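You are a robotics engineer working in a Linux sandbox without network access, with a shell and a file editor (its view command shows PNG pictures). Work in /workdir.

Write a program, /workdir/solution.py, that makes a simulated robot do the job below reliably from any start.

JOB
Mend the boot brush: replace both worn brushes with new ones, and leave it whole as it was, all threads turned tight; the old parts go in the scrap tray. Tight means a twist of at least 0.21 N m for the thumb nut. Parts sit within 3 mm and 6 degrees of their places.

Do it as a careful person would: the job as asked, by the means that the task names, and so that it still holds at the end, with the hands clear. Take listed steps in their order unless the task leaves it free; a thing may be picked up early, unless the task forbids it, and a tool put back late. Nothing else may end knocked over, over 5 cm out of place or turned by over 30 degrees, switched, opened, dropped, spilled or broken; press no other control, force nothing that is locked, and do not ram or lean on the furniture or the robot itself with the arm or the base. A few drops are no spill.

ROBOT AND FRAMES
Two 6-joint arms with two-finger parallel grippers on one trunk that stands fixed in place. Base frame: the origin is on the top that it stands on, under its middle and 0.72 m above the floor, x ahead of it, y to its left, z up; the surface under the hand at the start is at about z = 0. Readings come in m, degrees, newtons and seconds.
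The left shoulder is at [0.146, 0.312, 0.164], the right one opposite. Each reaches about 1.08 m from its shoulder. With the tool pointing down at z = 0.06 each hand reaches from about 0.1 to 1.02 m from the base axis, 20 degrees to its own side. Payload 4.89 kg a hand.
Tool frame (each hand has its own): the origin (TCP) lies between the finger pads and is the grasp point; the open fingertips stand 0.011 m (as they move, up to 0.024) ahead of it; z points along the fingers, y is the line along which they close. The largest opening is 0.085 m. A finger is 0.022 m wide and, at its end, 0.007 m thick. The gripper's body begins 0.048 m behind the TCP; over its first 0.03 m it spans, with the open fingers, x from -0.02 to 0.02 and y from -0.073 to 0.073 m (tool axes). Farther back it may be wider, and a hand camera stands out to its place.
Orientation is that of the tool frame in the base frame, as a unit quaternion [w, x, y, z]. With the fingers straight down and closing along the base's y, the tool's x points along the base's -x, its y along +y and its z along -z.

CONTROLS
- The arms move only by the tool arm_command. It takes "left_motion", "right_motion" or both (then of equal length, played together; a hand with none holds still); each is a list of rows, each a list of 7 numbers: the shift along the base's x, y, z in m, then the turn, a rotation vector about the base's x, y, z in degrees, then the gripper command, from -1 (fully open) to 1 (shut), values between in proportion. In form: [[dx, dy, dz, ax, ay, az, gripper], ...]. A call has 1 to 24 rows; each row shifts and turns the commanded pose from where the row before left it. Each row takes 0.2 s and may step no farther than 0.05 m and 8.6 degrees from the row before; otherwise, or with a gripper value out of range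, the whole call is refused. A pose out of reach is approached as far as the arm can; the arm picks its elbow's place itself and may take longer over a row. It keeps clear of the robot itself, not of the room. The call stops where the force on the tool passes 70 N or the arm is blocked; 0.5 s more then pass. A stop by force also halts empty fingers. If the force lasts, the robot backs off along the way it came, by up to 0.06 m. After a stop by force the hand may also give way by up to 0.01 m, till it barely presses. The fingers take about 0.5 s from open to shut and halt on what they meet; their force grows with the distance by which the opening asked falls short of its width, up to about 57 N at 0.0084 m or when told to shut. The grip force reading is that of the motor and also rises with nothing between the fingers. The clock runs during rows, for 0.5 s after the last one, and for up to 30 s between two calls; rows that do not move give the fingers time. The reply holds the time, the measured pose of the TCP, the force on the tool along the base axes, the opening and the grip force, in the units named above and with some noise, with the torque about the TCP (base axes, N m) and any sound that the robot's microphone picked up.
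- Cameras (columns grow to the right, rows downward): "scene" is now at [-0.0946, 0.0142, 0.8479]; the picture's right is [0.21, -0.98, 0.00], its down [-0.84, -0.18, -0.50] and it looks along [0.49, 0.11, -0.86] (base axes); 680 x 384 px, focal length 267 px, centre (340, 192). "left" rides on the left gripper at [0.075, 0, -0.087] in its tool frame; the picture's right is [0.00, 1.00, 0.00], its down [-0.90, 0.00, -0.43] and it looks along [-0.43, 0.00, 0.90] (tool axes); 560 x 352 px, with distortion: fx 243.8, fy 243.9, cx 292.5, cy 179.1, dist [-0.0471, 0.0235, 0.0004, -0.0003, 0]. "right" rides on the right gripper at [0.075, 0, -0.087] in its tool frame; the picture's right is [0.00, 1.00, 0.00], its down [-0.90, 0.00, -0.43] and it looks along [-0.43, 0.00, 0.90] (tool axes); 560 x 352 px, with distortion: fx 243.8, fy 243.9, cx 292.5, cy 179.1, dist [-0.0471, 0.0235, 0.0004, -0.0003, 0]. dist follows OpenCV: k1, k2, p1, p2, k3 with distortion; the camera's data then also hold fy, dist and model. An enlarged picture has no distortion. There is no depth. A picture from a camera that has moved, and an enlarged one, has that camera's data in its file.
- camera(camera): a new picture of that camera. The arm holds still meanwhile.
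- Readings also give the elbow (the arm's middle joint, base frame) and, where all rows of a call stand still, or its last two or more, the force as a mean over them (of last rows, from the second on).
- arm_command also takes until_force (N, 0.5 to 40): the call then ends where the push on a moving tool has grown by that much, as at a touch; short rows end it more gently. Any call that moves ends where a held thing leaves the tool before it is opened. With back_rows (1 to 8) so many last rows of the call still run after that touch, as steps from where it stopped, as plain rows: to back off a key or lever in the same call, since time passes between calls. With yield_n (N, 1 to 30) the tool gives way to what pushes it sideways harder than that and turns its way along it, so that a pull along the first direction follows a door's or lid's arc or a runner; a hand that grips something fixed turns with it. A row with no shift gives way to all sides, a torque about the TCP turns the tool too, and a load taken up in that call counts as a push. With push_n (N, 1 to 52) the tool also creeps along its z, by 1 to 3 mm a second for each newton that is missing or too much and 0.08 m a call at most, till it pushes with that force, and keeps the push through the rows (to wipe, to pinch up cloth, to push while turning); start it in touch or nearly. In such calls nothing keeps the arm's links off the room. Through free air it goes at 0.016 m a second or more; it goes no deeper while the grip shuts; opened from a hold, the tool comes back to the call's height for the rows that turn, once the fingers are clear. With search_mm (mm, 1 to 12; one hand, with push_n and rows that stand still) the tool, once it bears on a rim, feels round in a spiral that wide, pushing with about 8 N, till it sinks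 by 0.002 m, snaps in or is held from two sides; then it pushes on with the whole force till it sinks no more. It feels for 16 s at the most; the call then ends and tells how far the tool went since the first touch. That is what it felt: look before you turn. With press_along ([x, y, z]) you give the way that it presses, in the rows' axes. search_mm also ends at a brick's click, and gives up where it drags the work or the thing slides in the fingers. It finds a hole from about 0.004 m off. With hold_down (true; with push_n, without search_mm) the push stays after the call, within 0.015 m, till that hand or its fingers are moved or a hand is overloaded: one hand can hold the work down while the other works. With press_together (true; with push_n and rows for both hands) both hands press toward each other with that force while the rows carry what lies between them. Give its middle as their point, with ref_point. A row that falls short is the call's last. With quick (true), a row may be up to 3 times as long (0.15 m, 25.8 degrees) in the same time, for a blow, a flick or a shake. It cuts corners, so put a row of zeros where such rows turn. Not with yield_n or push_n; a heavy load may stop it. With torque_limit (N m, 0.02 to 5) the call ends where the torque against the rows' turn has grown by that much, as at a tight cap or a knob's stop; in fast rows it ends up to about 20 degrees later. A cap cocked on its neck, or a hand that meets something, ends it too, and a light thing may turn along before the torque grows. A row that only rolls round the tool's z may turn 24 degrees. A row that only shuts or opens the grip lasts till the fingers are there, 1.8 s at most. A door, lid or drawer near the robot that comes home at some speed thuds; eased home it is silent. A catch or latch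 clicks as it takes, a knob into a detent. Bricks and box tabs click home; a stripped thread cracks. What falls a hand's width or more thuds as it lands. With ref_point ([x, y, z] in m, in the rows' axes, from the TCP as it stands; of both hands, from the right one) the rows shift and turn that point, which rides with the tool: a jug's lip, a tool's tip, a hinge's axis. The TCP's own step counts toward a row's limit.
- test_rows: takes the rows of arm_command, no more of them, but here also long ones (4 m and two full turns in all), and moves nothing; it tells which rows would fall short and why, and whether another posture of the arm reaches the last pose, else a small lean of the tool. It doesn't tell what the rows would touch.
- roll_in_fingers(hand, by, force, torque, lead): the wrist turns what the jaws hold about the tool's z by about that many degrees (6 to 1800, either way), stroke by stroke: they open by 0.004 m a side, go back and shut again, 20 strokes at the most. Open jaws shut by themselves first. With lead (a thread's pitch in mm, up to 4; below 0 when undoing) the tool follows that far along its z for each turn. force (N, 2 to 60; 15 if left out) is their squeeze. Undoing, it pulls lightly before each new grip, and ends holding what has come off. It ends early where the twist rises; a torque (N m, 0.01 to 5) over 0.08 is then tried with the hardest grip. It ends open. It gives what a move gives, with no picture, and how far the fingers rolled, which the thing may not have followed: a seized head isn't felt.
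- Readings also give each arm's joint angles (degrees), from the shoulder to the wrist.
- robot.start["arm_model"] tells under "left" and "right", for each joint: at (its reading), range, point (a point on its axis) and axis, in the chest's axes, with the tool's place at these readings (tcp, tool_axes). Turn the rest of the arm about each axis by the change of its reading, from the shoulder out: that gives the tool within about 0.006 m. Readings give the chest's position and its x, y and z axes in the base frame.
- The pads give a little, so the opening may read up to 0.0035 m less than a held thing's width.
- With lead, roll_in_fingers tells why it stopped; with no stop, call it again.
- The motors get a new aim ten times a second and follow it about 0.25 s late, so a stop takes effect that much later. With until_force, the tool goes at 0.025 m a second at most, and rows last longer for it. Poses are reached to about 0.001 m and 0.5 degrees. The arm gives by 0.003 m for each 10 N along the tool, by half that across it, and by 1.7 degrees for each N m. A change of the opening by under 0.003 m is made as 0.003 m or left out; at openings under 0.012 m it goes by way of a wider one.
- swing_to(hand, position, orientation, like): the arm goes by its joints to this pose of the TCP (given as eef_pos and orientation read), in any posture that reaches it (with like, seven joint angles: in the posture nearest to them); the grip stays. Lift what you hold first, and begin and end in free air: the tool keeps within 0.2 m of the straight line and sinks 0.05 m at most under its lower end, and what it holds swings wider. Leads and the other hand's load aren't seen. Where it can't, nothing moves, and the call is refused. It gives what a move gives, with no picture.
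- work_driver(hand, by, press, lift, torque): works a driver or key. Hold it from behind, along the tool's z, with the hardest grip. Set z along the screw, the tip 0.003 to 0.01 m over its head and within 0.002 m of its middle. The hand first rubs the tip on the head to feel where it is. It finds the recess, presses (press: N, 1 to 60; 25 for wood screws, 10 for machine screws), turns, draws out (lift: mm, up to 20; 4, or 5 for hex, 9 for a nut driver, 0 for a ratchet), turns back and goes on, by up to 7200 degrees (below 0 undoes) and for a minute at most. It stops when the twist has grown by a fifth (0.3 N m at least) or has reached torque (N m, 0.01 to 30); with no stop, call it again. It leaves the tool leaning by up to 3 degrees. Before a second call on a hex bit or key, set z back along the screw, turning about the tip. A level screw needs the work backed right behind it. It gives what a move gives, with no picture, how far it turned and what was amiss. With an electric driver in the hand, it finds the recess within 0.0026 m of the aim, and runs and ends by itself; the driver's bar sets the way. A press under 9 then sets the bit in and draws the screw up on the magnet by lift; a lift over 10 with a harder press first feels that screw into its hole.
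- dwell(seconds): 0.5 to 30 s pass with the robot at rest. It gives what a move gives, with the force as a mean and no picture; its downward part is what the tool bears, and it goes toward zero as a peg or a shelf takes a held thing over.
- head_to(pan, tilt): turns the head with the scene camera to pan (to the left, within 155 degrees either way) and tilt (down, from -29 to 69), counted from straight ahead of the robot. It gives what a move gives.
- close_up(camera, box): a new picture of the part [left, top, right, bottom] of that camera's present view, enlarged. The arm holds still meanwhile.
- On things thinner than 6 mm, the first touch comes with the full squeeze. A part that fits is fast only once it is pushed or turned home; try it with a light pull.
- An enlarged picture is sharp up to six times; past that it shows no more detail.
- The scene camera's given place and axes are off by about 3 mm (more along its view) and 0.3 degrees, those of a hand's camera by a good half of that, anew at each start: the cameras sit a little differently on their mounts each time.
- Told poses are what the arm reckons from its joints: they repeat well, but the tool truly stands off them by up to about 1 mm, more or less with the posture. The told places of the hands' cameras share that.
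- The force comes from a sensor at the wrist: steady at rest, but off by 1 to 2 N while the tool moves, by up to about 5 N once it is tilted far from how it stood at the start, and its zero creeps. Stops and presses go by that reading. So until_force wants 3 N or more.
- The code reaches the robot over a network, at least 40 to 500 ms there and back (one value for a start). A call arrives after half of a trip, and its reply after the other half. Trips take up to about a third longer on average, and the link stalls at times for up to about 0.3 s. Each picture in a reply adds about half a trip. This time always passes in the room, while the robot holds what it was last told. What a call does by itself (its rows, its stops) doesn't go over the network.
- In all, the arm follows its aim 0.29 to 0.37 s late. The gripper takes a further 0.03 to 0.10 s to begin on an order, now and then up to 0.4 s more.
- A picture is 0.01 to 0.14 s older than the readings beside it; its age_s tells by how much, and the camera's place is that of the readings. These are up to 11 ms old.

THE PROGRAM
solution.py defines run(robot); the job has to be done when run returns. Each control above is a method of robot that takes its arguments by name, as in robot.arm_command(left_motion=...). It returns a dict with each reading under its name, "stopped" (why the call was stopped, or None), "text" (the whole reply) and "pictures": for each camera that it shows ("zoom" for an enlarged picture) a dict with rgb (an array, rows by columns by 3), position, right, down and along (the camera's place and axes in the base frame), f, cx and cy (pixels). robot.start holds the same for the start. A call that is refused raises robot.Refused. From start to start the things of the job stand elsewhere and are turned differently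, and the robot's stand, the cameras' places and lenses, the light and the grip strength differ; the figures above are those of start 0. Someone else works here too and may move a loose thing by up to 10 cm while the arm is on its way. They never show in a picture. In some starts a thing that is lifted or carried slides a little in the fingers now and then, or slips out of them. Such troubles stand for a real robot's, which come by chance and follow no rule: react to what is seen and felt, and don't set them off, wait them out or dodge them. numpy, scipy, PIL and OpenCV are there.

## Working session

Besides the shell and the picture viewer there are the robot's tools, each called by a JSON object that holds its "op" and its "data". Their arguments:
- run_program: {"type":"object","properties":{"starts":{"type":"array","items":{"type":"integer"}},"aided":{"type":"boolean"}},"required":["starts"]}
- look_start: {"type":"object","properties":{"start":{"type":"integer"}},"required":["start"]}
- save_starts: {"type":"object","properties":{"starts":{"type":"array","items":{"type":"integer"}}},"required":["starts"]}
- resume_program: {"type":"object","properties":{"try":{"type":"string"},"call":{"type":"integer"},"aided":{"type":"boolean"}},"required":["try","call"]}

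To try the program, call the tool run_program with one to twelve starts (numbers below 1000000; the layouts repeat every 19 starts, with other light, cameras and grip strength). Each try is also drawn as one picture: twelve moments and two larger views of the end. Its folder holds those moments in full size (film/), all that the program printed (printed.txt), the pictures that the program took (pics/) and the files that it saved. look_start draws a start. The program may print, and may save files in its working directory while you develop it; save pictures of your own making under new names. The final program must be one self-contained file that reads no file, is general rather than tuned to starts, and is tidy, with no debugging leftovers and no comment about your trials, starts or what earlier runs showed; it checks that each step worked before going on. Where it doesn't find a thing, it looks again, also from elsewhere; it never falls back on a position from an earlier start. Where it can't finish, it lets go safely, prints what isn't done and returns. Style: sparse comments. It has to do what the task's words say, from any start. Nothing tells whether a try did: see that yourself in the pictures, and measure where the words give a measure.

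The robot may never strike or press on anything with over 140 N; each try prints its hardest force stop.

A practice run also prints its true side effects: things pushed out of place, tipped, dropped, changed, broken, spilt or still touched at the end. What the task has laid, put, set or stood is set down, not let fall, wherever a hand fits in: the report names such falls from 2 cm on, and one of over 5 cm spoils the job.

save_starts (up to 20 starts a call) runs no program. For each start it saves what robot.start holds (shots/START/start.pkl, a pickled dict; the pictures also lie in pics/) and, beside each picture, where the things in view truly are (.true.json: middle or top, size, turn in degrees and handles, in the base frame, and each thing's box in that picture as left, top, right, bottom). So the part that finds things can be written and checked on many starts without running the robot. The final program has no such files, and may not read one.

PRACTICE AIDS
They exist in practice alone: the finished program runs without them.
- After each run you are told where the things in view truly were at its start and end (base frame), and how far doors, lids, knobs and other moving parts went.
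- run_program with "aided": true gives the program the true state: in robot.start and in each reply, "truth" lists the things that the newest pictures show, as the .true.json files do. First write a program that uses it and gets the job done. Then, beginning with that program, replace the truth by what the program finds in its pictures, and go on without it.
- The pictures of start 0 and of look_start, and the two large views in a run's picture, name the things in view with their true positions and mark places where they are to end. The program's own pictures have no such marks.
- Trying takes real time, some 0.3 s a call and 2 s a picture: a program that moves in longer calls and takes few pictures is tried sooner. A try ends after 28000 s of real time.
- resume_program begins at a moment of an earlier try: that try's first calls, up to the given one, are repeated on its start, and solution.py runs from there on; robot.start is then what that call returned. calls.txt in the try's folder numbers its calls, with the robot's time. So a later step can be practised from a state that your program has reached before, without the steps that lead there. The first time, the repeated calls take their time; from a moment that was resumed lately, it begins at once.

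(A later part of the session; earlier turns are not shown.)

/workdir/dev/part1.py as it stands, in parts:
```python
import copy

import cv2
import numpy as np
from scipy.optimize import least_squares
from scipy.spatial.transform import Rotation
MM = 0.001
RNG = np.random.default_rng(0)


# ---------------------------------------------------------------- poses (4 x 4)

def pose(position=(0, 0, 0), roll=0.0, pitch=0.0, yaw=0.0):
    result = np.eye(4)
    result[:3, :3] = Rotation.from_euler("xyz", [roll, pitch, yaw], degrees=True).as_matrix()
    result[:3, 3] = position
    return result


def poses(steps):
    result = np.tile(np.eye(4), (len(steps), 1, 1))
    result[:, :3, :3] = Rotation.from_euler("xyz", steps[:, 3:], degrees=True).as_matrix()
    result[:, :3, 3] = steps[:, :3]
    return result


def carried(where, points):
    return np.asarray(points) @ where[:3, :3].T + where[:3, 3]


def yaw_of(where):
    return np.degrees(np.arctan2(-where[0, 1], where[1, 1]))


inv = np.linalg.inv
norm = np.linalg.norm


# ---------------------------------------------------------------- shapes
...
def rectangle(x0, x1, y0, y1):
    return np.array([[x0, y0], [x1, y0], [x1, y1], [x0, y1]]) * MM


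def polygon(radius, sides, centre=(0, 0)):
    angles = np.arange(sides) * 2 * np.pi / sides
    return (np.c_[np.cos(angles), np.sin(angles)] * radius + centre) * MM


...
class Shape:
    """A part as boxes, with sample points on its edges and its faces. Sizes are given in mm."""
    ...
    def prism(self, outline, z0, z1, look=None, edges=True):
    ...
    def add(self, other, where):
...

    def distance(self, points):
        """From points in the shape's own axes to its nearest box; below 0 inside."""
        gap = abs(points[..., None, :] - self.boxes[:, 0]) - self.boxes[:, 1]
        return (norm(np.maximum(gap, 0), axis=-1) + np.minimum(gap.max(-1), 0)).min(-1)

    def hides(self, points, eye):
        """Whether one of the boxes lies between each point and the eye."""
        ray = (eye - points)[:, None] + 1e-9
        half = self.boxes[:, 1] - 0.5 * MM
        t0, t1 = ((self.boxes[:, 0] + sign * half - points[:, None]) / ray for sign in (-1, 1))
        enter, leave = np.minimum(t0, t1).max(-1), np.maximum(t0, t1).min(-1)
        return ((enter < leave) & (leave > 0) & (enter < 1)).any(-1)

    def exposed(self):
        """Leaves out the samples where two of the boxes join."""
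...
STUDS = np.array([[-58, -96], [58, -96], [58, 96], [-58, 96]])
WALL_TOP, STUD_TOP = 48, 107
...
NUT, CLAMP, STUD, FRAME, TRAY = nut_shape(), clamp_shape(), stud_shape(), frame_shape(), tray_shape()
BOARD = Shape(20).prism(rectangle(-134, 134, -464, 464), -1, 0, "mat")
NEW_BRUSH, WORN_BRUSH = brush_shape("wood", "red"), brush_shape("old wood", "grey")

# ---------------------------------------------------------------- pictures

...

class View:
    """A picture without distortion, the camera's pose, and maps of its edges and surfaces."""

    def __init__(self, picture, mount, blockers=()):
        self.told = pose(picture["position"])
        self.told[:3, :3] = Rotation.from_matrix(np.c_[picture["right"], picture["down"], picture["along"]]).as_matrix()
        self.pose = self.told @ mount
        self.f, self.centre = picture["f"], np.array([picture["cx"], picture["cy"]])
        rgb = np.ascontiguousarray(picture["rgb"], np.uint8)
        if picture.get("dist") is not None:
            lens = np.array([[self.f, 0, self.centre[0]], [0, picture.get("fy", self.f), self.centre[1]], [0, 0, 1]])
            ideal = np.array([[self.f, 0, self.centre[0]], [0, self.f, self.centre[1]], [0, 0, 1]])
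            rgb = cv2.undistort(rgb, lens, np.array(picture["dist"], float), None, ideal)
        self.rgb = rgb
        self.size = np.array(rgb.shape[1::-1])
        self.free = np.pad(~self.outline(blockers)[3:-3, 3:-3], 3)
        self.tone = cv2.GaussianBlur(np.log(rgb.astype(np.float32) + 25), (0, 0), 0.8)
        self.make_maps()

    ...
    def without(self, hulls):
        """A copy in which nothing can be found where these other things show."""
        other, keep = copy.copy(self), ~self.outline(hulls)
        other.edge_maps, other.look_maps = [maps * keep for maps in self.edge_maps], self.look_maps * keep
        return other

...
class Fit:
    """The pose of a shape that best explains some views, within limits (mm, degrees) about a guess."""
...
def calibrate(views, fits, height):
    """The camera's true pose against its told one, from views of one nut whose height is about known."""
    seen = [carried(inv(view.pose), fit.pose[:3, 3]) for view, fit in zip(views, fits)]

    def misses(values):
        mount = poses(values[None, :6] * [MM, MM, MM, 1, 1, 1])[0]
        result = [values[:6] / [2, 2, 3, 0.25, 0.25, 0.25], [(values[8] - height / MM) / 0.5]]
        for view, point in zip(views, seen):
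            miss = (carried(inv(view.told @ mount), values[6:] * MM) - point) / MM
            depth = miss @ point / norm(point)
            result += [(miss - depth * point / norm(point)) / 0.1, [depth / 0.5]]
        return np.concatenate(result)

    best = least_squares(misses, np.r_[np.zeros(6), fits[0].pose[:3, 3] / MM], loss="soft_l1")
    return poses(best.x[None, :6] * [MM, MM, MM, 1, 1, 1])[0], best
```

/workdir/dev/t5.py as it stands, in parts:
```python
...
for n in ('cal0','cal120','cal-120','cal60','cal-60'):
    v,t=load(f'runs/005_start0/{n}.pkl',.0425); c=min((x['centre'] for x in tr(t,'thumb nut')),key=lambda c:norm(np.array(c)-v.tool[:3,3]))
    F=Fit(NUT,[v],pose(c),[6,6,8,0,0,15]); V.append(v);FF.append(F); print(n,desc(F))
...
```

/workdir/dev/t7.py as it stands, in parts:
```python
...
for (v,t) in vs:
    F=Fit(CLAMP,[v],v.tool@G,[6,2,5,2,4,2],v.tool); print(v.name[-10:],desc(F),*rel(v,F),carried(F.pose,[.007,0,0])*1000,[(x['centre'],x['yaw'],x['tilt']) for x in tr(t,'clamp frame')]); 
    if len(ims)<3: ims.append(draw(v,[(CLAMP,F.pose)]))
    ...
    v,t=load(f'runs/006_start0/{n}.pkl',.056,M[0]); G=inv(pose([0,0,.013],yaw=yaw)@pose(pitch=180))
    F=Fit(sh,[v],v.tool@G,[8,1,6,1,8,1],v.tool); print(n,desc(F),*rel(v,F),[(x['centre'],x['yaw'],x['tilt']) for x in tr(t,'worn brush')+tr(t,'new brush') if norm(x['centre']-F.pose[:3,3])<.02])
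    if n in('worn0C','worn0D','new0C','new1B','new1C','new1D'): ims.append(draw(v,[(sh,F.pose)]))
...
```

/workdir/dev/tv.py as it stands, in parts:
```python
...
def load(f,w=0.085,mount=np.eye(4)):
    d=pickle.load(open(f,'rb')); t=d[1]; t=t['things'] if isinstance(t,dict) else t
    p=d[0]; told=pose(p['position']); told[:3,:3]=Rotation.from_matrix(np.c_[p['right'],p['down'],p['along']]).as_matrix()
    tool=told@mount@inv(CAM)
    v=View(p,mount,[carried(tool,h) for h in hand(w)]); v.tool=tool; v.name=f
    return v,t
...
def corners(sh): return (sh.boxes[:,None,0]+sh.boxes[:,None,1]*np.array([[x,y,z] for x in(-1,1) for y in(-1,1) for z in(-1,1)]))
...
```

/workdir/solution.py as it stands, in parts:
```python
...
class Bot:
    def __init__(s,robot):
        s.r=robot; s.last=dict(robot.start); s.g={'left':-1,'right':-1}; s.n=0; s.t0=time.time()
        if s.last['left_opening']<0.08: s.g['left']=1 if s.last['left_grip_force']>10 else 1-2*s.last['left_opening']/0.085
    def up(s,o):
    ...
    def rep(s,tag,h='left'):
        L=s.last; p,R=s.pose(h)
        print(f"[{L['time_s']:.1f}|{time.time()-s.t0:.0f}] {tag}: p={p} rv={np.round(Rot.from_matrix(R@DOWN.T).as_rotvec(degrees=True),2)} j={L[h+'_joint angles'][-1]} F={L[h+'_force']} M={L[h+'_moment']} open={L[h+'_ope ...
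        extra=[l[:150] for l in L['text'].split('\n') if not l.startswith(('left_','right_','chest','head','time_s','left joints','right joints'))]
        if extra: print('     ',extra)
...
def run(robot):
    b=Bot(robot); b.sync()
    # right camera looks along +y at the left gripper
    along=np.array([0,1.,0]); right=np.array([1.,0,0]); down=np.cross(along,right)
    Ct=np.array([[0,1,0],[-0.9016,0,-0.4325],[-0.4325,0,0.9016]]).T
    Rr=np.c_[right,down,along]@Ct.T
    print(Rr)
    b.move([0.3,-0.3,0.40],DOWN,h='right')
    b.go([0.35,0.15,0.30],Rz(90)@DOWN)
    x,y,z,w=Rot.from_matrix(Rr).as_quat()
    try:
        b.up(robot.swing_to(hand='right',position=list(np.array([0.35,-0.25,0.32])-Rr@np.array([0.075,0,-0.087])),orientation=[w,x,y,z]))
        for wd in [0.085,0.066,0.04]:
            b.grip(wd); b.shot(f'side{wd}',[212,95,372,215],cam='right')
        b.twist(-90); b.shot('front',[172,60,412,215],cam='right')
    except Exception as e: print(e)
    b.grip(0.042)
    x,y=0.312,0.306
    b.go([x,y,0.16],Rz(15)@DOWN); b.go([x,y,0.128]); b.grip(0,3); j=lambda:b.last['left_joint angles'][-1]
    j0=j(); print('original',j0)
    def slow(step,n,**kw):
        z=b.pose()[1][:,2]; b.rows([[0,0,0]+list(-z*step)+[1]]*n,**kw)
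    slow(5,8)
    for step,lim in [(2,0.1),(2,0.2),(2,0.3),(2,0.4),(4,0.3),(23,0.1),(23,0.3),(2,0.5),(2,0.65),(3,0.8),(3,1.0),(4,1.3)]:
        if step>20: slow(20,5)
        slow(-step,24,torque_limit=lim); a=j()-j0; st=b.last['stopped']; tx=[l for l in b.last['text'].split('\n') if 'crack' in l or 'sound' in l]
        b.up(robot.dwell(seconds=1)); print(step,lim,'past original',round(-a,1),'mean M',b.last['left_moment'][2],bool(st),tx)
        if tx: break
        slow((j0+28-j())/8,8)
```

```bash
cd /workdir && python - <<'E'
s=open('dev/part1.py').read()
s=s.replace("import copy\n","import copy\nfrom dataclasses import dataclass\nfrom functools import lru_cache\nfrom itertools import combinations, product\n")
s=s.replace('''    return poses(best.x[None, :6] * [MM, MM, MM, 1, 1, 1])[0], best''','''    return poses(best.x[None, :6] * [MM, MM, MM, 1, 1, 1])[0]''')
s=s.replace('''        self.told = pose(picture["position"])
        self.told[:3, :3] = Rotation.from_matrix(np.c_[picture["right"], picture["down"], picture["along"]]).as_matrix()
''','''        self.told = told_pose(picture)
''')
s=s.replace('''class View:''','''def told_pose(picture):
    return placed(picture["position"], Rotation.from_matrix(np.c_[picture["right"], picture["down"], picture["along"]]))


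class View:''')
s=s.replace('''def pose(position=(0, 0, 0), roll=0.0, pitch=0.0, yaw=0.0):
    result = np.eye(4)
    result[:3, :3] = Rotation.from_euler("xyz", [roll, pitch, yaw], degrees=True).as_matrix()
    result[:3, 3] = position
    return result
''','''def placed(position, rotation):
    result = np.eye(4)
    result[:3, :3], result[:3, 3] = rotation.as_matrix(), position
    return result


def pose(position=(0, 0, 0), roll=0.0, pitch=0.0, yaw=0.0):
    return placed(position, Rotation.from_euler("xyz", [roll, pitch, yaw], degrees=True))
''')
s=s.replace('''inv = np.linalg.inv
norm = np.linalg.norm

''','''def raised(where, height):
    return pose([0, 0, height]) @ where


def turn_between(start, goal):
    return Rotation.from_matrix(goal[:3, :3] @ start[:3, :3].T).as_rotvec(degrees=True)


def gap(one, other):
    """The distance and the angle between two poses."""
    return norm(one[:3, 3] - other[:3, 3]), norm(turn_between(one, other))

''')
s=s.replace('''RNG = np.random.default_rng(0)
''','''RNG = np.random.default_rng(0)
inv, norm = np.linalg.inv, np.linalg.norm
''')
s=s.replace('''    def distance(self, points):''','''    def corners(self):
        return self.boxes[:, None, 0] + self.boxes[:, None, 1] * list(product((-1, 1), repeat=3))

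    def points(self):
        return np.concatenate([*self.corners(), self.edges[::2, 0], self.faces[:, 0]])

    def distance(self, points):''')
open('dev/part1.py','w').write(s)
E
cat > dev/part2.py <<'E'


# ---------------------------------------------------------------- the arm

DOWN = pose(pitch=180)
WIDEST, SHUT = 0.085, 0.0
WRIST_RANGE = 168


class Trouble(Exception):
    """A step has gone wrong."""


@lru_cache
def hand_hulls(opening):
    """The fingers, their links and the palm, in the tool's axes."""
    half = opening / 2 / MM
    tip = np.interp(opening, [0.014, 0.03, 0.045, 0.06, 0.085], [24.6, 23.8, 21.8, 19, 11])
    pad = [(half, tip + 1), (half + 9, tip + 1), (half + 16, tip - 40), (half, tip - 40)]
    link = [(half - 1, tip - 36), (half + 17, tip - 36), (half + 31, tip - 44), (half / 2 + 48, -60), (0.7 * half, -60)]
    hulls = [[[x, side * y, z] for x in (-12, 12) for y, z in outline] for side in (-1, 1) for outline in (pad, link)]
    return [np.array(hull) * MM for hull in hulls + [list(product((-20, 20), (-45, 45), (-54, -75)))]]


@lru_cache
def hand_points(opening):
    camera, wrist = product((50, 95), (-25, 25), (-70, -110)), product((-45, 45), (-45, 45), (-90, -200))
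    hulls = hand_hulls(opening) + [np.array(list(corners)) * MM for corners in (camera, wrist)]
    between = [a + (b - a) * share for hull in hulls for a, b in combinations(hull, 2) for share in (1 / 3, 2 / 3)]
    return np.concatenate(hulls + [between])


class Arm:
    """The left arm. Its aim is the commanded pose, from which the rows of a call count."""

    def __init__(self, robot):
        self.robot, self.state = robot, dict(robot.start)
        self.aim, self.asked = self.pose, WIDEST
        model = robot.start["arm_model"]["left"]
        points = np.array(model["point"])
        self.foot = (points[0] + robot.start["chest position"])[:2]
        self.offset = (points[0] - points[5]) @ model["axis"][1]
        self.length = (model["tcp"] - points[5]) @ -np.array(model["axis"][6])

    @property
    def pose(self):
        return placed(self.state["left_eef_pos"], Rotation.from_quat(np.roll(self.state["left_orientation"], -1)))

    @property
    def opening(self):
        return self.state["left_opening"]

    @property
    def wrist(self):
        return self.state["left_joint angles"][-1]

    def swivel(self, position, axis):
        """The first joint's angle, and the wrist's distance from that joint."""
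        dx, dy = (position - self.length * axis)[:2] - self.foot
        radius = np.hypot(dx, dy)
        return -np.degrees(np.arctan2(dy, dx) + np.arcsin(min(1, self.offset / radius))), radius

    def split(self, where):
        """A tool pose as its position, its lean from straight down, and the wrist's angle."""
        position, axis = where[:3, 3], where[:3, 2]
        lean = np.cross([0, 0, -1], axis)
        lean *= np.arctan2(norm(lean), -axis[2]) / (norm(lean) + 1e-12)
        yaw = yaw_of(placed(position, Rotation.from_rotvec(-lean)) @ where)
        return np.r_[position, lean, (yaw + self.swivel(position, axis)[0] + 180) % 360 - 180]

    def join(self, values):
        position, lean = values[:3], Rotation.from_rotvec(values[3:6])
        yaw = values[6] - self.swivel(position, lean.apply([0, 0, -1]))[0]
        return placed(position, lean) @ pose(yaw=yaw) @ DOWN

    def reaches(self, where):
        radius = self.swivel(where[:3, 3], where[:3, 2])[1]
        return where[2, 2] < -0.45 and 0.17 < radius < 0.95 and abs(self.split(where)[6]) < WRIST_RANGE

    def track(self, start, goal, step):
        """Poses from start to goal, a row apart, turning the way that the wrist can."""
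        count = 1
        while True:
            track = [self.join(values) for values in np.linspace(self.split(start), self.split(goal), count + 1)]
            excess = np.max([np.divide(gap(a, b), (step, 8)) for a, b in zip(track, track[1:])])
            if excess <= 1:
                return track
            count = int(np.ceil(count * excess))

    def play(self, rows, **guard):
        """Runs the rows and tells whether they ran to their end."""
        rows = [[*map(float, row), 1 - 2 * self.asked / WIDEST] for row in rows]
        for first in range(0, len(rows), 24):
            self.state.update(self.robot.arm_command(left_motion=rows[first:first + 24], **guard))
            if self.state["stopped"]:
                self.aim = self.pose
                return False
        return True

    def slide(self, goal, step, **guard):
        track = self.track(self.aim, goal, step)
        self.aim = goal
        return self.play([[*(b - a)[:3, 3], *turn_between(a, b)] for a, b in zip(track, track[1:])], **guard)

    def go(self, goal):
        if norm(goal - self.aim) < 1e-4:
            return
        if not self.slide(goal, 0.04) or gap(self.pose, goal)[0] > 0.01:
            self.aim = self.pose
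            raise Trouble("a move was cut short")
        self.aim = self.join((self.split(goal) + self.split(self.pose)) / 2)

    def feel(self, goal, force, step=0.004):
        """Moves until a touch; gives the distance that was left."""
        return 0.0 if self.slide(goal, step, until_force=force) else gap(self.pose, goal)[0]

    def grip(self, opening):
        self.asked = opening
        self.play([np.zeros(6)])

    def nudge(self, rise):
        self.aim = raised(self.aim, rise)
        self.play([[0, 0, rise, 0, 0, 0], np.zeros(6), np.zeros(6)])

    def roll(self, degrees, opening, rise=0.0, rate=23.5, **guard):
        """Sets the fingers, rises or sinks, and turns about the tool's axis, anticlockwise from above."""
        self.asked, count = opening, int(np.ceil(abs(degrees) / rate))
        turns = [[0, 0, 0, *(self.pose[:3, 2] * -degrees / count)] for _ in range(count)]
        self.aim = raised(self.aim, rise) @ pose(yaw=-degrees)
        return self.play([np.zeros(6), [0, 0, rise, 0, 0, 0]] + turns, **guard)

    def park_other(self):
        """Takes the right hand up and out to its own side."""
        start, spot = np.array(self.state["right_eef_pos"]), np.array([0.25, -0.62, 0.42])
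        for shift in ((spot - start) * [0, 0, 1], (spot - start) * [1, 1, 0]):
            count = min(24, int(norm(shift) / 0.04) + 1)
            self.robot.arm_command(right_motion=[[*map(float, shift / count), 0, 0, 0, -1]] * count)


# ---------------------------------------------------------------- the things

@dataclass
class Kind:
    shape: Shape
    sure: float  # the least value of a fit that counts as a find
    width: float = 0.0  # between the jaws
    half_height: float = 0.0
    twins: tuple = ()  # turns that leave the part looking the same
    grasps: tuple = ()  # cost, and the tool's pose in the part's axes


def grasp(point, yaw, rise):
    return pose(point, yaw=yaw) @ pose([0, 0, rise]) @ DOWN


def brush_kind(shape):
    twins = [pose(), pose(pitch=180)]
    grasps = [(abs(x) * 50, twin @ grasp([x, 0, 0], yaw, 0.013))
              for twin in twins for yaw in (0, 180) for x in (0, -0.02, 0.02, -0.04, 0.04)]
    return Kind(shape, 0.8, 0.056, 0.017, twins, grasps)


NUT_KIND = Kind(NUT, 0.75, 0.0285, 0.008, [pose(yaw=yaw) for yaw in range(0, 360, 30)],
                [(0, grasp([0, 0, 0], yaw, 0.019)) for yaw in range(15, 360, 30)])
CLAMP_KIND = Kind(CLAMP, 0.8, 0.028, 0.006, [pose()],
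                  [(2 * (yaw == 0), grasp([0.023, y, 0], yaw, 0.018)) for y in (-0.096, 0.096) for yaw in (0, 180)])
NEW_KIND, WORN_KIND = brush_kind(NEW_BRUSH), brush_kind(WORN_BRUSH)

MAT_TOP, THREAD = 0.009, 1.25 * MM
BRUSH_SEATS = [pose([0, -0.082, 0.065]), pose([0, 0.082, 0.065], yaw=180)]
CLAMP_SEAT = pose([0, 0, 0.088])
NUT_SEATS = [pose(np.r_[stud, 102] * MM) for stud in STUDS]
# Whatever stands behind the mat is given a wide berth.
BEHIND = Shape(1)
for distance, height in ((150, 25), (190, 110), (230, 280)):
    BEHIND.prism(rectangle(distance, 500, -470, 470), 0, height, edges=False)


class Thing:
    def __init__(self, name, kind, seat=None, mounted=False):
        self.name, self.kind, self.shape = name, kind, kind.shape
        self.seat, self.mounted = seat, mounted
        self.pose = None

    def hulls(self):
        return list(carried(self.pose, self.shape.corners()))


# ---------------------------------------------------------------- the job

HOVER = 0.045


class Job:
    def __init__(self, robot):
        self.robot, self.arm = robot, Arm(robot)
        self.lens = robot.start["pictures"]["left"]
        self.eye, self.mount = inv(self.arm.pose) @ told_pose(self.lens), pose()
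        self.mat, self.frame = Thing("mat", Kind(BOARD, 0.7)), Thing("frame", Kind(FRAME, 0.6))
        self.tray = Thing("scrap tray", Kind(TRAY, 0.75))
        self.nuts = [Thing("thumb nut", NUT_KIND, seat, True) for seat in NUT_SEATS]
        self.clamp = Thing("clamp", CLAMP_KIND, CLAMP_SEAT, True)
        self.worn = [Thing("worn brush", WORN_KIND, seat, True) for seat in BRUSH_SEATS]
        self.new = [Thing("new brush", NEW_KIND, seat) for seat in BRUSH_SEATS]
        self.parts = [self.clamp] + self.worn + self.new + self.nuts
        self.load, self.hold = None, None
        self.left_to_do = ["find the parts"]

    # ---- looking

    def view(self, centre=None, span=None, hidden=()):
        """A picture by the hand's camera; with a centre, enlarged to that span round it."""
        if centre is None:
            picture = self.robot.camera(camera="left")["pictures"]["left"]
        else:
            local, size = carried(inv(self.arm.pose @ self.eye), centre), np.array(self.lens["rgb"].shape[1::-1])
            half = np.clip(self.lens["f"] * span / 2 / abs(local[2]), 28, 150) * np.array([1.6, 1])
            middle = np.clip(self.lens["f"] * local[:2] / local[2] + [self.lens["cx"], self.lens["cy"]], half, size - half)
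            picture = self.robot.close_up(camera="left", box=[*map(int, np.r_[middle - half, middle + half])])["pictures"]["zoom"]
        hand = [carried(self.arm.pose, hull) for hull in hand_hulls(round(self.arm.opening, 3))]
        return View(picture, self.mount, hand + [hull for thing in hidden for hull in thing.hulls()])

    def view_of(self, part):
        return self.view(part.pose[:3, 3], 0.06) if part.kind is NUT_KIND else self.view()

    def look_down(self, x, y, z):
        tool = pose(pitch=15) @ DOWN
        self.travel(pose(np.array([x, y, z]) - (tool @ self.eye)[:3, 3]) @ tool)
        return self.view()

    def overview(self, variant):
        x, y, z = np.array([0.36, 0.14, 0.5]) + [(0, 0, 0), (0.06, 0.1, 0.05), (-0.03, -0.1, 0.08)][variant]
        return [self.look_down(x, y + side, z) for side in (0.26, -0.26)]

    def notice(self, thing, views, guess, limits, seeds=2000, shape=None, pivot=None):
        """Takes over the thing's pose from the views if it shows there."""
        fit = Fit(shape or thing.shape, views, guess, limits, pivot, seeds)
        if fit.value >= thing.kind.sure:
            thing.pose = fit.pose
        return fit.value >= thing.kind.sure

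    def observe(self, part):
        limits = [15, 15, 6, 1, 1, 15] if part.kind is NUT_KIND else [20, 20, 6, 6, 6, 15]
        return self.notice(part, [self.view_of(part)], part.pose, limits)

    def assembly(self):
        shape = Shape(8).add(FRAME, pose())
        for part in [self.clamp] + self.worn + self.new:
            if part.mounted:
                shape.add(part.shape, part.seat)
        return shape.exposed()

    def move_frame(self, where):
        for part in self.parts:
            if part.mounted:
                part.pose = where @ (part.seat if self.frame.pose is None else inv(self.frame.pose) @ part.pose)
        self.frame.pose = where

    def find_layout(self, views):
        middle = pose([0.37, 0.1, MAT_TOP])
        if self.mat.pose is None and not self.notice(self.mat, views, middle, [150, 250, 0, 0, 0, 30], 10000):
            return False
        known = self.frame.pose is not None
        guess, limits = (self.frame.pose, [120, 120, 0, 0, 0, 45]) if known else (self.mat.pose, [150, 450, 0, 0, 0, 180])
        fit = Fit(self.assembly(), views, guess, limits, seeds=30000)
        if fit.value < self.frame.kind.sure:
            return False
        if not known or np.greater(gap(fit.pose, self.frame.pose), (0.004, 2)).any():
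            self.move_frame(fit.pose)
        rims = [carried(self.mat.pose, np.c_[rectangle(x - 8, x + 8, -470, 470), np.zeros(4)]) for x in (-138, 138)]
        views = [view.without(rims + self.frame.hulls()) for view in views]
        return self.notice(self.tray, views, self.mat.pose, [150, 500, 0, 0, 0, 90], 30000)

    def find_new_brushes(self, views):
        hidden = self.frame.hulls()
        for brush in self.new:
            guess = raised(self.mat.pose, brush.kind.half_height)
            if not self.notice(brush, [view.without(hidden) for view in views], guess, [180, 600, 5, 6, 6, 180], 45000):
                return False
            hidden += brush.hulls()
        return True

    def survey(self):
        for variant in range(3):
            views = self.overview(variant)
            if self.find_layout(views) and (self.new[1].pose is not None or self.find_new_brushes(views)):
                return
        raise Trouble("the boot brush, the tray and the new brushes aren't all to be seen")

    def search(self, part):
        """Looks for a part that isn't where it was, from two sides and ever farther round."""
        x, y, _ = part.pose[:3, 3]
        self.rise()
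        for reach, height in ((130, 0.33), (260, 0.45), (500, 0.55)):
            views = [self.look_down(np.clip(x, 0.3, 0.42), y + side * reach * 0.5 * MM, height) for side in (-1, 1)]
            alike = [hull for other in self.parts if other is not part and other.kind is part.kind for hull in other.hulls()]
            views = [view.without(alike) for view in views]
            level = pose([x, y, MAT_TOP + part.kind.half_height], yaw=yaw_of(part.pose))
            fits = [Fit(part.shape, views, raised(level, rise * MM), [min(reach, 200), reach, rise + 6, tilt, tilt, 180], seeds=40000)
                    for rise, tilt in ((0, 6), (55, 25))]
            best = max(fits, key=lambda fit: fit.value)
            if best.value >= part.kind.sure:
                part.pose = best.pose
                return
        raise Trouble(f"the {part.name} isn't to be found")

    def calibrate(self):
        nut, views, fits = self.nuts[0], [], []
        for x, y, wrist in ((0.07, 0, 0), (0.03, 0.08, 0), (0.03, -0.08, 0), (0, 0, 0), (0, 0, 130), (0.07, 0, 160), (0, 0, -130)):
            over = self.arm.join(np.r_[raised(nut.pose, 0.05)[:3, 3], 0, 0, 0, wrist])
            tool = over @ pose([-x, y, 0])
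            if self.arm.reaches(tool):
                self.travel(tool)
                view = self.view_of(nut)
                fit = Fit(NUT, [view], nut.pose, [12, 12, 8, 0, 0, 15])
                if fit.value >= nut.kind.sure:
                    views.append(view), fits.append(fit)
        if len(fits) < 4:
            raise Trouble("the first thumb nut doesn't show clearly")
        self.mount = calibrate(views, fits, MAT_TOP + nut.seat[2, 3])

    def sight_stud(self, tip):
        """Measures a stud's tip from a place where the load doesn't hide it."""
        ring = tip + np.c_[polygon(9, 8), np.zeros(8)]
        for x, y in ((0, 0), (-0.025, 0), (0, 0.03), (0, -0.03), (0, 0.06), (0, -0.06)):
            tool = pose(yaw=yaw_of(self.arm.aim)) @ DOWN
            tool = pose(tip + [0, 0, 0.15] - (tool @ pose([x, y, 0]) @ self.eye)[:3, 3]) @ tool
            into_load = inv(tool @ self.hold)
            hidden = self.load.shape.hides(carried(into_load, ring), carried(into_load, (tool @ self.eye)[:3, 3])).any()
            if not hidden and self.arm.reaches(tool) and self.room(tool) > 0.008:
                self.travel(tool)
                fit = Fit(STUD, [self.view(tip, 0.035, [self.load])], pose(tip), [6, 6, 0, 0, 0, 0])
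                if fit.edge > 0.45:
                    return fit.pose[:3, 3]
        return None

    def sight_studs(self, part):
        """Corrects the frame's pose by the studs that the part goes on."""
        own = [np.r_[stud, STUD_TOP] * MM for stud in STUDS
               if part.shape.distance(np.r_[stud * MM - part.seat[:2, 3], 0] @ part.seat[:3, :3]) < 0]
        pairs = [(tip, self.sight_stud(tip)) for tip in carried(self.frame.pose, own)]
        pairs = np.array([pair for pair in pairs if pair[1] is not None])
        if len(pairs) < min(2, len(own)):
            raise Trouble("the studs aren't where they were")
        middle = pairs.mean(0)
        before, after = ((pairs - middle)[:, :, :2] @ [1, 1j]).T
        self.move_frame(pose(middle[1], yaw=np.angle(after @ before.conj(), deg=True)) @ pose(-middle[0]) @ self.frame.pose)

    def check_hold(self):
        """Sees how the load lies between the fingers."""
        self.follow()
        seen = self.notice(self.load, [self.view_of(self.load)], self.load.pose, [10, 1.5, 8, 2, 12, 2], pivot=self.arm.pose)
        self.hold = inv(self.arm.pose) @ self.load.pose
        return seen

    # ---- moving

    def clearance(self, points, skip=None):
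        things = [thing for thing in [self.frame, self.tray] + self.parts if thing not in (skip, self.load)]
        shapes = [(thing.shape, thing.pose) for thing in things] + [(BEHIND, self.mat.pose)]
        return min((shape.distance(carried(inv(where), points)).min() for shape, where in shapes if where is not None), default=1)

    def swept(self, tool):
        points = hand_points(round(self.arm.opening, 3))
        return carried(tool, np.r_[points, carried(self.hold, self.load.shape.points())] if self.load else points)

    def room(self, tool):
        """How far the hand and its load stay from all things, and from any that may have been moved."""
        points = self.swept(tool)
        return min(self.clearance(points), points[:, 2].min() - MAT_TOP - 0.032)

    def follow(self):
        if self.load:
            self.load.pose = self.arm.pose @ self.hold
            if self.arm.opening < self.load.kind.width / 2:
                part, self.load = self.load, None
                raise Trouble(f"the {part.name} slipped out of the fingers")

    def go(self, tool):
        try:
            self.arm.go(tool)
        finally:
            self.follow()

    def feel(self, tool, force, step=0.004):
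        left = self.arm.feel(tool, force, step)
        self.follow()
        return left

    def rise(self):
        self.go(raised(self.arm.aim, max(0, 0.24 - self.arm.aim[2, 3])))

    def travel(self, goal):
        """Up, across at the lowest clear height, and down."""
        ends = self.arm.aim, goal
        for height in np.arange(max(end[2, 3] for end in ends), 0.6, 0.01):
            way = [raised(end, height - end[2, 3]) for end in ends]
            if all(self.room(tool) > 0.016 for tool in self.arm.track(*way, 0.02)):
                break
        for tool in way + [goal]:
            self.go(tool)

    # ---- handling

    def plan_grasp(self, part, goals, wrist):
        """The tool pose and the opening that leave most room, and that suit one of the goals if any can."""
        options = []
        for cost, grip in part.kind.grasps:
            tool = part.pose @ grip
            if not self.arm.reaches(tool):
                continue
            cost += abs(self.arm.split(tool)[6] - wrist) / 300 + 20 * (not self.suited(goals, inv(grip)))
            for play in (0.007, 0.004):
                opening = round(part.kind.width + 2 * play, 3)
                points = np.concatenate([carried(tool @ pose([0, 0, -back]), hand_points(opening)) for back in (0, 0.01)])
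                room = min(self.clearance(points, part), points[:, 2].min() - MAT_TOP + 0.004)
                if room > 0:
                    options.append((cost - (min(room, play) + play / 4) / MM, tool, opening))
        if not options:
            raise Trouble(f"there is no room to take the {part.name}")
        return min(options, key=lambda option: option[0])[1:]

    def suited(self, goals, hold):
        """The goals that the arm can bring a part to, held like this; those that need least turning first."""
        tools = [(goal, goal @ inv(hold)) for goal in goals]
        costs = [(abs(self.arm.split(tool)[6] - self.arm.wrist), goal) for goal, tool in tools if self.arm.reaches(tool)]
        return [goal for _, goal in sorted(costs, key=lambda entry: entry[0])]

    def approach(self, part, goals=(), wrist=None):
        """Hovers over the part until a last look shows it under the hand; gives the grasp."""
        for _ in range(5):
            tool, opening = self.plan_grasp(part, goals, self.arm.wrist if wrist is None else wrist)
            if abs(self.arm.asked - opening) > MM:
                self.arm.grip(opening)
            self.travel(tool @ pose([0, 0, -HOVER]))
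            if not self.observe(part):
                self.search(part)
                continue
            seen, needed = self.plan_grasp(part, goals, self.arm.wrist if wrist is None else wrist)
            if needed == opening and np.less(gap(seen, tool), (0.01, 35)).all():
                return seen
        raise Trouble(f"the {part.name} doesn't stay where it is seen")

    def close_on(self, part, tool):
        self.go(tool @ pose([0, 0, -0.035]))
        if self.feel(tool, 8) > 0.003 and self.feel(tool, 8) > 0.003:
            raise Trouble(f"the fingers met something on the way to the {part.name}")
        self.arm.grip(SHUT)
        if abs(self.arm.opening - part.kind.width) > 0.003:
            raise Trouble(f"the fingers missed the {part.name}")

    def lift(self, part):
        """Raises the gripped part, clear of the studs if it is on them."""
        self.load, self.hold = part, inv(self.arm.pose) @ part.pose
        over_frame = FRAME.distance(carried(inv(self.frame.pose) @ part.pose, part.shape.points())).min() < 0.005
        tips = self.frame.pose[2, 3] + STUD_TOP * MM
        height = tips + part.kind.half_height + 0.008 - part.pose[2, 3] if over_frame else 0.0
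        part.mounted = False
        goal = raised(self.arm.aim, max(height, 0.015))
        if self.feel(goal, 15) > 0.003 and self.feel(goal, 20) > 0.003:
            raise Trouble(f"the {part.name} is stuck")

    def fetch(self, part, goals=()):
        """Takes the part so that it can be brought to one of the goals, regripping it if need be."""
        for _ in range(3):
            if self.load is not part:
                self.close_on(part, self.approach(part, goals))
                self.lift(part)
            if not goals or self.suited(goals, self.hold):
                return
            self.set_aside()
        raise Trouble(f"the {part.name} can't be turned the right way")

    def bring(self, goal, height):
        """Brings the load to a height over its goal, by how it is seen to lie in the fingers."""
        self.travel(raised(goal, height + 0.02) @ inv(self.hold))
        for _ in range(4):
            seen = self.check_hold()
            misses = carried(raised(goal, height) - self.load.pose, self.load.shape.corners())
            if norm(misses[..., :2], axis=-1).max() < 0.6 * MM and abs(misses[..., 2]).max() < 1.5 * MM:
                break
            self.go(raised(goal, height) @ inv(self.load.pose) @ self.arm.aim)
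        return seen

    def release(self):
        part, self.load = self.load, None
        self.arm.grip(part.kind.width + 0.01)
        self.go(self.arm.aim @ pose([0, 0, -HOVER]))
        return part

    def set_down(self, goal):
        self.bring(goal, 0.03)
        bottom = raised(self.arm.aim, -0.034)
        if self.feel(bottom, 4, 0.003) > 0.008 and self.feel(bottom, 6, 0.002) > 0.011:
            self.go(raised(self.arm.aim, 0.03))
            raise Trouble(f"something lies where the {self.load.name} was to go")
        self.observe(self.release())

    def free_spot(self):
        """A bare place on the mat for the load: small parts along its near edge, large ones along the far one."""
        part, points = self.load, self.load.shape.points()
        small = part.kind is NUT_KIND
        now = inv(self.mat.pose) @ part.pose
        spots = product(np.arange(-0.11, 0.111, 0.005), np.arange(-0.44, 0.441, 0.01), (0,) if small else (0, 90, 180, 270))
        spots = sorted(spots, key=lambda spot: 5 * spot[0] * (1 if small else -1) + abs(spot[1] - now[1, 3])
                       + abs((spot[2] - yaw_of(now) + 180) % 360 - 180) / 200)
        for x, y, yaw in spots:
            spot = pose([x, y, part.kind.half_height], yaw=yaw)
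            if (abs(carried(spot, points)[:, :2]) > BOARD.boxes[0, 1, :2] - 0.008).any():
                continue
            spot = self.mat.pose @ spot
            if self.clearance(carried(spot, points)) < (0.028 if small else 0.014):
                continue
            for goal in self.suited([spot @ twin for twin in part.kind.twins], self.hold):
                if self.clearance(carried(goal @ inv(self.hold), hand_points(part.kind.width + 0.014))) > 0.008:
                    return goal
        raise Trouble(f"there is no free place for the {part.name}")

    def set_aside(self):
        self.set_down(self.free_spot())

    def thread_on(self, part, short=0.0):
        """Lowers a part over its studs, to so far short of its seat."""
        self.fetch(part, [self.frame.pose @ part.seat @ twin for twin in part.kind.twins])
        for _ in range(3):
            self.sight_studs(part)
            goals = self.suited([self.frame.pose @ part.seat @ twin for twin in part.kind.twins], self.hold)
            height = STUD_TOP * MM - part.seat[2, 3] + part.kind.half_height + 0.007
            if not goals or not self.bring(goals[0], height):
                raise Trouble(f"the {part.name} lies askew in the fingers")
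            over = self.arm.aim
            bottom = raised(over, short - height - 0.003)
            if self.feel(raised(over, -0.013), 5, 0.0012) < 0.002 and (self.feel(bottom, 5, 0.003) < 0.005 or self.feel(bottom, 10, 0.002) < 0.005):
                part.mounted = True
                self.release()
                return
            self.feel(over, 20)
        raise Trouble(f"the {part.name} doesn't go on")

    def seated(self, part):
        seat = self.frame.pose @ part.seat
        return any(np.less(gap(part.pose, seat @ twin), (0.003, 16 if part.kind is NUT_KIND else 4)).all() for twin in part.kind.twins)

    # ---- nuts

    def over_seat(self, nut):
        return nut.pose[2, 3] - (self.frame.pose @ nut.seat)[2, 3]

    def wind(self, wrist):
        """Opens and turns the hand towards a wrist angle, by whole flats of the nut."""
        self.arm.roll(30 * int((wrist - self.arm.wrist) / 30), NUT_KIND.width + 0.012)

    def unscrew(self, nut):
        self.close_on(nut, self.approach(nut, wrist=-WRIST_RANGE))
        opening = SHUT
        for _ in range(14):
            turn = WRIST_RANGE - self.arm.wrist
            if not self.arm.roll(turn, opening, THREAD * turn / 360, torque_limit=1.5):
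                raise Trouble("a thumb nut doesn't turn")
            nut.pose = raised(nut.pose, THREAD * turn / 360) @ pose(yaw=turn)
            if self.over_seat(nut) > 5 * THREAD:
                self.arm.grip(SHUT)
                before = self.arm.pose[2, 3]
                self.arm.nudge(0.003)
                if self.arm.pose[2, 3] - before > 0.002:
                    nut.pose = raised(nut.pose, 0.003)
                    return self.lift(nut)
                self.arm.nudge(-0.003)
            self.wind(-WRIST_RANGE)
            opening = nut.kind.width - 0.0015
        raise Trouble("a thumb nut doesn't come free")

    def run_down(self, nut):
        tool = self.approach(nut, wrist=WRIST_RANGE)
        tool[:2, 3] = (self.frame.pose @ nut.seat)[:2, 3]
        self.close_on(nut, tool)
        light, left = nut.kind.width - 0.0015, self.over_seat(nut)
        for _ in range(10):
            turn = -WRIST_RANGE - self.arm.wrist
            sink = np.clip(left + 0.5 * MM, 0, THREAD * -turn / 360)
            left -= sink
            if not self.arm.roll(turn, light, -sink, torque_limit=0.1):
                self.arm.roll(min(30, WRIST_RANGE - self.arm.wrist), SHUT)
                break
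            self.wind(WRIST_RANGE)
        self.load = nut
        self.release()
        nut.pose = self.frame.pose @ nut.seat
        if not self.observe(nut) or self.over_seat(nut) > 2 * MM:
            raise Trouble("a thumb nut hasn't run down to the clamp")

    # ---- the steps

    def find_parts(self):
        self.survey()
        self.calibrate()

    def take_off(self, part):
        if part.mounted and part.kind is NUT_KIND:
            self.unscrew(part)
        self.fetch(part)
        self.set_aside()

    def scrap(self, brush):
        slot = pose([0, 0.037 * np.sign(brush.seat[1, 3]), 0.004 + brush.kind.half_height])
        places = [slot @ pose(yaw=yaw) @ twin for yaw in (0, 180) for twin in brush.kind.twins]
        self.fetch(brush, [self.tray.pose @ place for place in places])
        self.travel(raised(self.suited([self.tray.pose @ place for place in places], self.hold)[0], 0.1) @ inv(self.hold))
        if not self.notice(self.tray, [self.view(hidden=self.worn)], self.tray.pose, [8, 12, 0, 0, 0, 6]):
            raise Trouble("the tray isn't where it was")
        self.set_down(self.suited([self.tray.pose @ place for place in places], self.hold)[0])

    def put_on(self, part):
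        self.thread_on(part)
        if not self.observe(part) or not self.seated(part):
            part.mounted = False
            raise Trouble(f"the {part.name} doesn't lie on its seat")

    def screw_on(self, nut):
        if not nut.mounted:
            self.thread_on(nut, 6 * THREAD)
        self.run_down(nut)

    def tighten(self, nut):
        self.close_on(nut, self.approach(nut, wrist=90))
        for _ in range(5):
            self.arm.roll(-44, SHUT, rate=2, torque_limit=0.42)
            twist = abs(self.robot.dwell(seconds=0.5)["left_moment"][2])
            if twist > 0.33:
                break
        self.load = nut
        self.release()
        if twist <= 0.33:
            raise Trouble("a thumb nut doesn't get tight")

    def let_go(self):
        if self.load:
            self.set_aside()
        elif self.arm.asked == SHUT or self.arm.opening < 0.03:
            self.arm.grip(min(WIDEST, max(self.arm.opening + 0.01, 0.04)))
        self.rise()

    def attempt(self, step, *parts):
        for tries_left in range(3, -1, -1):
            try:
                if tries_left < 3:
                    self.let_go()
                    self.survey()
                return step(*parts)
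            except (Trouble, self.robot.Refused) as trouble:
                if not tries_left:
                    raise
                print(f"Trying again: {trouble}.")

    def mend(self):
        crosswise = [self.nuts[k] for k in (0, 2, 1, 3)]
        plan = {
            "find the parts": [(self.find_parts,)],
            "take off the thumb nuts": [(self.take_off, nut) for nut in self.nuts],
            "take off the clamp": [(self.take_off, self.clamp)],
            "scrap the worn brushes": [(self.scrap, brush) for brush in self.worn],
            "fit the new brushes": [(self.put_on, brush) for brush in self.new],
            "put the clamp back": [(self.put_on, self.clamp)],
            "screw on the thumb nuts": [(self.screw_on, nut) for nut in crosswise],
            "tighten the thumb nuts": [(self.tighten, nut) for nut in crosswise],
        }
        self.left_to_do = list(plan)
        self.arm.park_other()
        for title, steps in plan.items():
            for step in steps:
                self.attempt(*step)
            self.left_to_do.remove(title)
        self.overview(0)


def run(robot):
    job = Job(robot)
    try:
        job.mend()
        print("The boot brush is mended.")
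    except (Trouble, robot.Refused) as trouble:
        print(f"Giving up: {trouble}. Not done: {', '.join(job.left_to_do)}.")
        try:
            job.let_go()
        except (Trouble, robot.Refused) as trouble:
            print(f"The hand isn't clear: {trouble}.")
E
cat > dev/harness.py <<'E'


# ======== development harness ========
import pickle, time, os, sys, traceback
np.set_printoptions(precision=1, suppress=True, linewidth=250)
_H = dict(depth=0, t0=time.time(), n=0, calls=0, job=None, truth=None, pic=0)
def _log(*a):
    j = _H['job']; t = j.arm.state['time_s'] if j else 0
    with open('log.txt', 'a') as f: print(f"[{t:6.1f}|{time.time()-_H['t0']:5.0f}|c{_H['calls']}]" + ' ' * _H['depth'], *a, file=f)
def _P(T):
    if T is None: return 'None'
    R = T[:3, :3] if T[2, 2] > 0 else T[:3, :3] @ DOWN[:3, :3]
    return f"{T[:3,3]*1000}{Rotation.from_matrix(R).as_euler('xyz', degrees=True)}" + ('' if T[2, 2] > 0 else 'v')
def _A(a):
    if isinstance(a, Thing): return f"{a.name}#{_H['job'].parts.index(a) if a in _H['job'].parts else ''}"
    if isinstance(a, np.ndarray): return _P(a) if a.shape == (4, 4) else str(a * 1000)
    if isinstance(a, (int, float, bool, np.floating, np.bool_)): return f'{a:.4g}'
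    return '.' if a is not None else ''
def _wrap(name):
    f = getattr(Job, name)
    def g(self, *a, **k):
        _log(name, *map(_A, a)); _H['depth'] += 1
        try: return f(self, *a, **k)
        except Exception as e:
            if not getattr(e, 'seen', 0): _log('!!', repr(e)); e.seen = 1
            raise
        finally: _H['depth'] -= 1
    setattr(Job, name, g)
_QUIET = set('view view_of notice assembly move_frame clearance swept room follow go feel plan_grasp suited seated over_seat wind attempt mend look_down __init__ known_shapes obstacles'.split())
for _n in list(vars(Job)):
    if callable(getattr(Job, _n)) and _n not in _QUIET and not _n.startswith('_'): _wrap(_n)
class _Robot:
    def __init__(s, r): s.r = r; s.start = r.start; s.Refused = r.Refused
    def __getattr__(s, name):
        def call(**k):
            o = getattr(s.r, name)(**k); _H['calls'] += 1
            if o.get('truth'): _H['truth'] = o['truth']['things'] if isinstance(o['truth'], dict) else o['truth']
            if 'left_eef_pos' in o:
                T = placed(o['left_eef_pos'], Rotation.from_quat(np.roll(o['left_orientation'], -1)))
                extra = [l[:170] for l in o['text'].split('\n') if l and not l.startswith(('left_', 'right_', 'chest', 'head', 'time_s', 'left joints', 'right joints', 'truth'))]
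                _log('  >', len(k.get('left_motion', ())), {a: b for a, b in k.items() if 'motion' not in a} or '', _P(T), 'j', o['left_joint angles'][-1], 'F', o['left_force'], 'M', o['left_moment'], 'w', o['left_opening'], o['left_grip_force'], extra or '')
            return o
        return call
_vi = View.__init__
def _view_init(s, picture, mount, blockers=()):
    _vi(s, picture, mount, blockers); _H['pic'] += 1; s.id = _H['pic']; s.truth = _H['truth']; s.masks = []
    os.makedirs('v', exist_ok=True)
    p = dict(picture); p['rgb'] = cv2.imencode('.png', np.ascontiguousarray(picture['rgb'], np.uint8))[1]
    pickle.dump((p, mount, list(blockers), s.truth), open(f'v/{s.id:03d}.pkl', 'wb'))
View.__init__ = _view_init
_wo = View.without
def _without(s, hulls):
    o = _wo(s, hulls); o.masks = s.masks + list(hulls); return o
View.without = _without
_fi = Fit.__init__
_NAMES = {id(NUT): 'thumb nut', id(CLAMP): 'clamp frame', id(NEW_BRUSH): 'new brush', id(WORN_BRUSH): 'worn brush', id(STUD): 'stud', id(TRAY): 'tray', id(BOARD): 'mat'}
def _fit_init(s, shape, views, guess, limits, pivot=None, seeds=2000):
    _fi(s, shape, views, guess, limits, pivot, seeds); _H['n'] += 1
    name = _NAMES.get(id(shape), 'frame'); tr = [x for x in (views[-1].truth or []) if x['name'] == name]
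    c = carried(s.pose, [0.007 * (name == 'clamp frame'), 0, 0]); e = ''
    if tr:
        x = min(tr, key=lambda x: norm(c - x['centre'])); e = f"err {(c - x['centre'])*1000} yaw {x['yaw']} tilt {x['tilt']}"
    _log(f"  FIT{_H['n']} v{[v.id for v in views]} {name} {_P(s.pose)} val {s.value:.2f} e {s.edge:.2f} l {s.look:.2f}", e)
    pickle.dump(dict(name=name, shape=shape if name == 'frame' else None, views=[(v.id, v.masks) for v in views], guess=guess, limits=limits, pivot=pivot, seeds=seeds, pose=s.pose, value=s.value), open(f"v/fit{_H['n']:03d}.pkl", 'wb'))
Fit.__init__ = _fit_init
_ji = Job.__init__
def _job_init(s, robot):
    _ji(s, robot); _H['job'] = s
Job.__init__ = _job_init
_at = Job.attempt
def _attempt(s, step, *parts):
    d = {k: v for k, v in vars(s).items() if k in ('eye', 'mount')}
    d['things'] = [{k: v for k, v in vars(t).items() if k not in ('kind', 'shape')} for t in [s.mat, s.frame, s.tray] + s.parts]
    pickle.dump(d, open(f"v/state{_H['calls']:04d}.pkl", 'wb'))
    return _at(s, step, *parts)
Job.attempt = _attempt
_run = run
def run(robot):
    try: _run(_Robot(robot))
    except Exception: print(traceback.format_exc()[-1500:])
E
cat > dev/build.sh <<'E'
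#!/bin/bash
cd /workdir
if [ "$1" = final ]; then cat dev/part1.py dev/part2.py > solution.py; else cat dev/part1.py dev/part2.py dev/harness.py $1 > solution.py; fi
cat dev/part1.py dev/part2.py > dev/lib.py
python -c "import ast;ast.parse(open('solution.py').read())" && wc -l solution.py
E
chmod +x dev/build.sh; dev/build.sh; python -m pyflakes dev/lib.py 2>&1 | head
```

```text
1212 solution.py
python3.13: No module named pyflakes
```

```bash
cd /workdir && cat > dev/mock.py <<'E'
import sys,pickle,os,json,time; sys.path.insert(0,'/workdir'); sys.dont_write_bytecode=True
os.makedirs('/tmp/mock',exist_ok=True); os.chdir('/tmp/mock'); open('log.txt','w')
import solution as S
from solution import *
st=int(sys.argv[1])
start=pickle.load(open(f'/workdir/shots/{st}/start.pkl','rb'))
tj=json.load(open(f'/workdir/shots/{st}/pics/000_scene.true.json'))['things']
news=[pose(x['centre'],yaw=x['yaw']+90+180*(st%2)) for x in tj if x['name']=='new brush']
while len(news)<2: news.append(pose([.37,.55,.026],yaw=170))
class Refused(Exception): pass
class R:
    Refused=Refused
    def __init__(s):
        s.start=start; s.T=placed(start['left_eef_pos'],Rotation.from_quat(np.roll(start['left_orientation'],-1))); s.w=.085; s.t=0; s.j=start['left_joint angles'][-1]; s.turns=0
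    def out(s,stopped=None):
        return {'time_s':s.t,'left_eef_pos':s.T[:3,3].round(4).tolist(),'left_orientation':np.roll(Rotation.from_matrix(s.T[:3,:3]).as_quat(),1).round(3).tolist(),'left_opening':round(s.w,4),'left_grip_force':0,'left_force':[0,0,0],'left_moment':[0,0,.45],'left_joint angles':[round(s.j,1)],'stopped':stopped,'text':stopped or ''}
    def dwell(s,seconds): return s.out()
    def arm_command(s,left_motion=None,right_motion=None,**k):
        job=S._H['job']
        for r in left_motion or right_motion:
            assert norm(r[:3])<=.05 and (norm(r[3:6])<=8.6 or (norm(r[3:6])<24 and norm(r[:3])==0)) and -1<=r[6]<=1,r
        assert len(left_motion or right_motion)<=24
        s.t+=1
        for r in left_motion or []:
            s.t+=.2
            s.T=placed(s.T[:3,3]+r[:3],Rotation.from_rotvec(r[3:6],degrees=True)*Rotation.from_matrix(s.T[:3,:3]))
            j=job.arm.split(s.T)[6]; assert abs(j-s.j)<60 and abs(j)<174,(j,s.j); s.j=j
            w=(1-r[6])/2*.085
            near=[p for p in job.parts if p.pose is not None and p.shape.distance(carried(inv(p.pose)@s.T,[0,0,.018]))<.004]
            if job.load: near=[job.load]
            s.w=max([w]+[p.kind.width for p in near[:1]])
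            if k.get('torque_limit')==.1:
                s.turns+=norm(r[3:6])
                if s.turns>6*360: s.turns=0; return s.out('torque')
        return s.out()
class V: id=0; truth=None; masks=[]
V.without=lambda s,h:s
Job.view=lambda s,*a,**k:V()
class F:
    n=0
    def __init__(s,shape,views,guess,limits,pivot=None,seeds=0):
        s.pose=guess.copy(); s.value=s.edge=1
        if seeds>5000:
            if shape is BOARD: s.pose=pose([.37,.095,.009])
            elif shape is TRAY: s.pose=pose([.37,-.27,.009])
            elif shape is NEW_BRUSH: s.pose=news[F.n%2]; F.n+=1
            else: s.pose=pose([.37,.21,.009])
S.Fit=F; S.calibrate=lambda *a:pose()
t=time.time(); r=R(); run(r); print(st,'sim',r.t,'cpu',time.time()-t,'calls',S._H['calls'])
E
python dev/mock.py 0; grep -v '  > ' /tmp/mock/log.txt | cut -c1-170 | head -150
```

```text
Traceback (most recent call last):
  File "/workdir/solution.py", line 1211, in run
    try: _run(_Robot(robot))
         ~~~~^^^^^^^^^^^^^^^
  File "/workdir/solution.py", line 1125, in run
    job.mend()
    ~~~~~~~~^^
  File "/workdir/solution.py", line 1117, in mend
    self.attempt(*step)
    ~~~~~~~~~~~~^^^^^^^
  File "/workdir/solution.py", line 1206, in _attempt
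    pickle.dump(d, open(f"v/state{_H['calls']:04d}.pkl", 'wb'))
                   ~~~~^^^^^^^^^^^^^^^^^^^^^^^^^^^^^^^^^^^^^^^
FileNotFoundError: [Errno 2] No such file or directory: 'v/state0002.pkl'

0 sim 2 cpu 0.004162788391113281 calls 2
```

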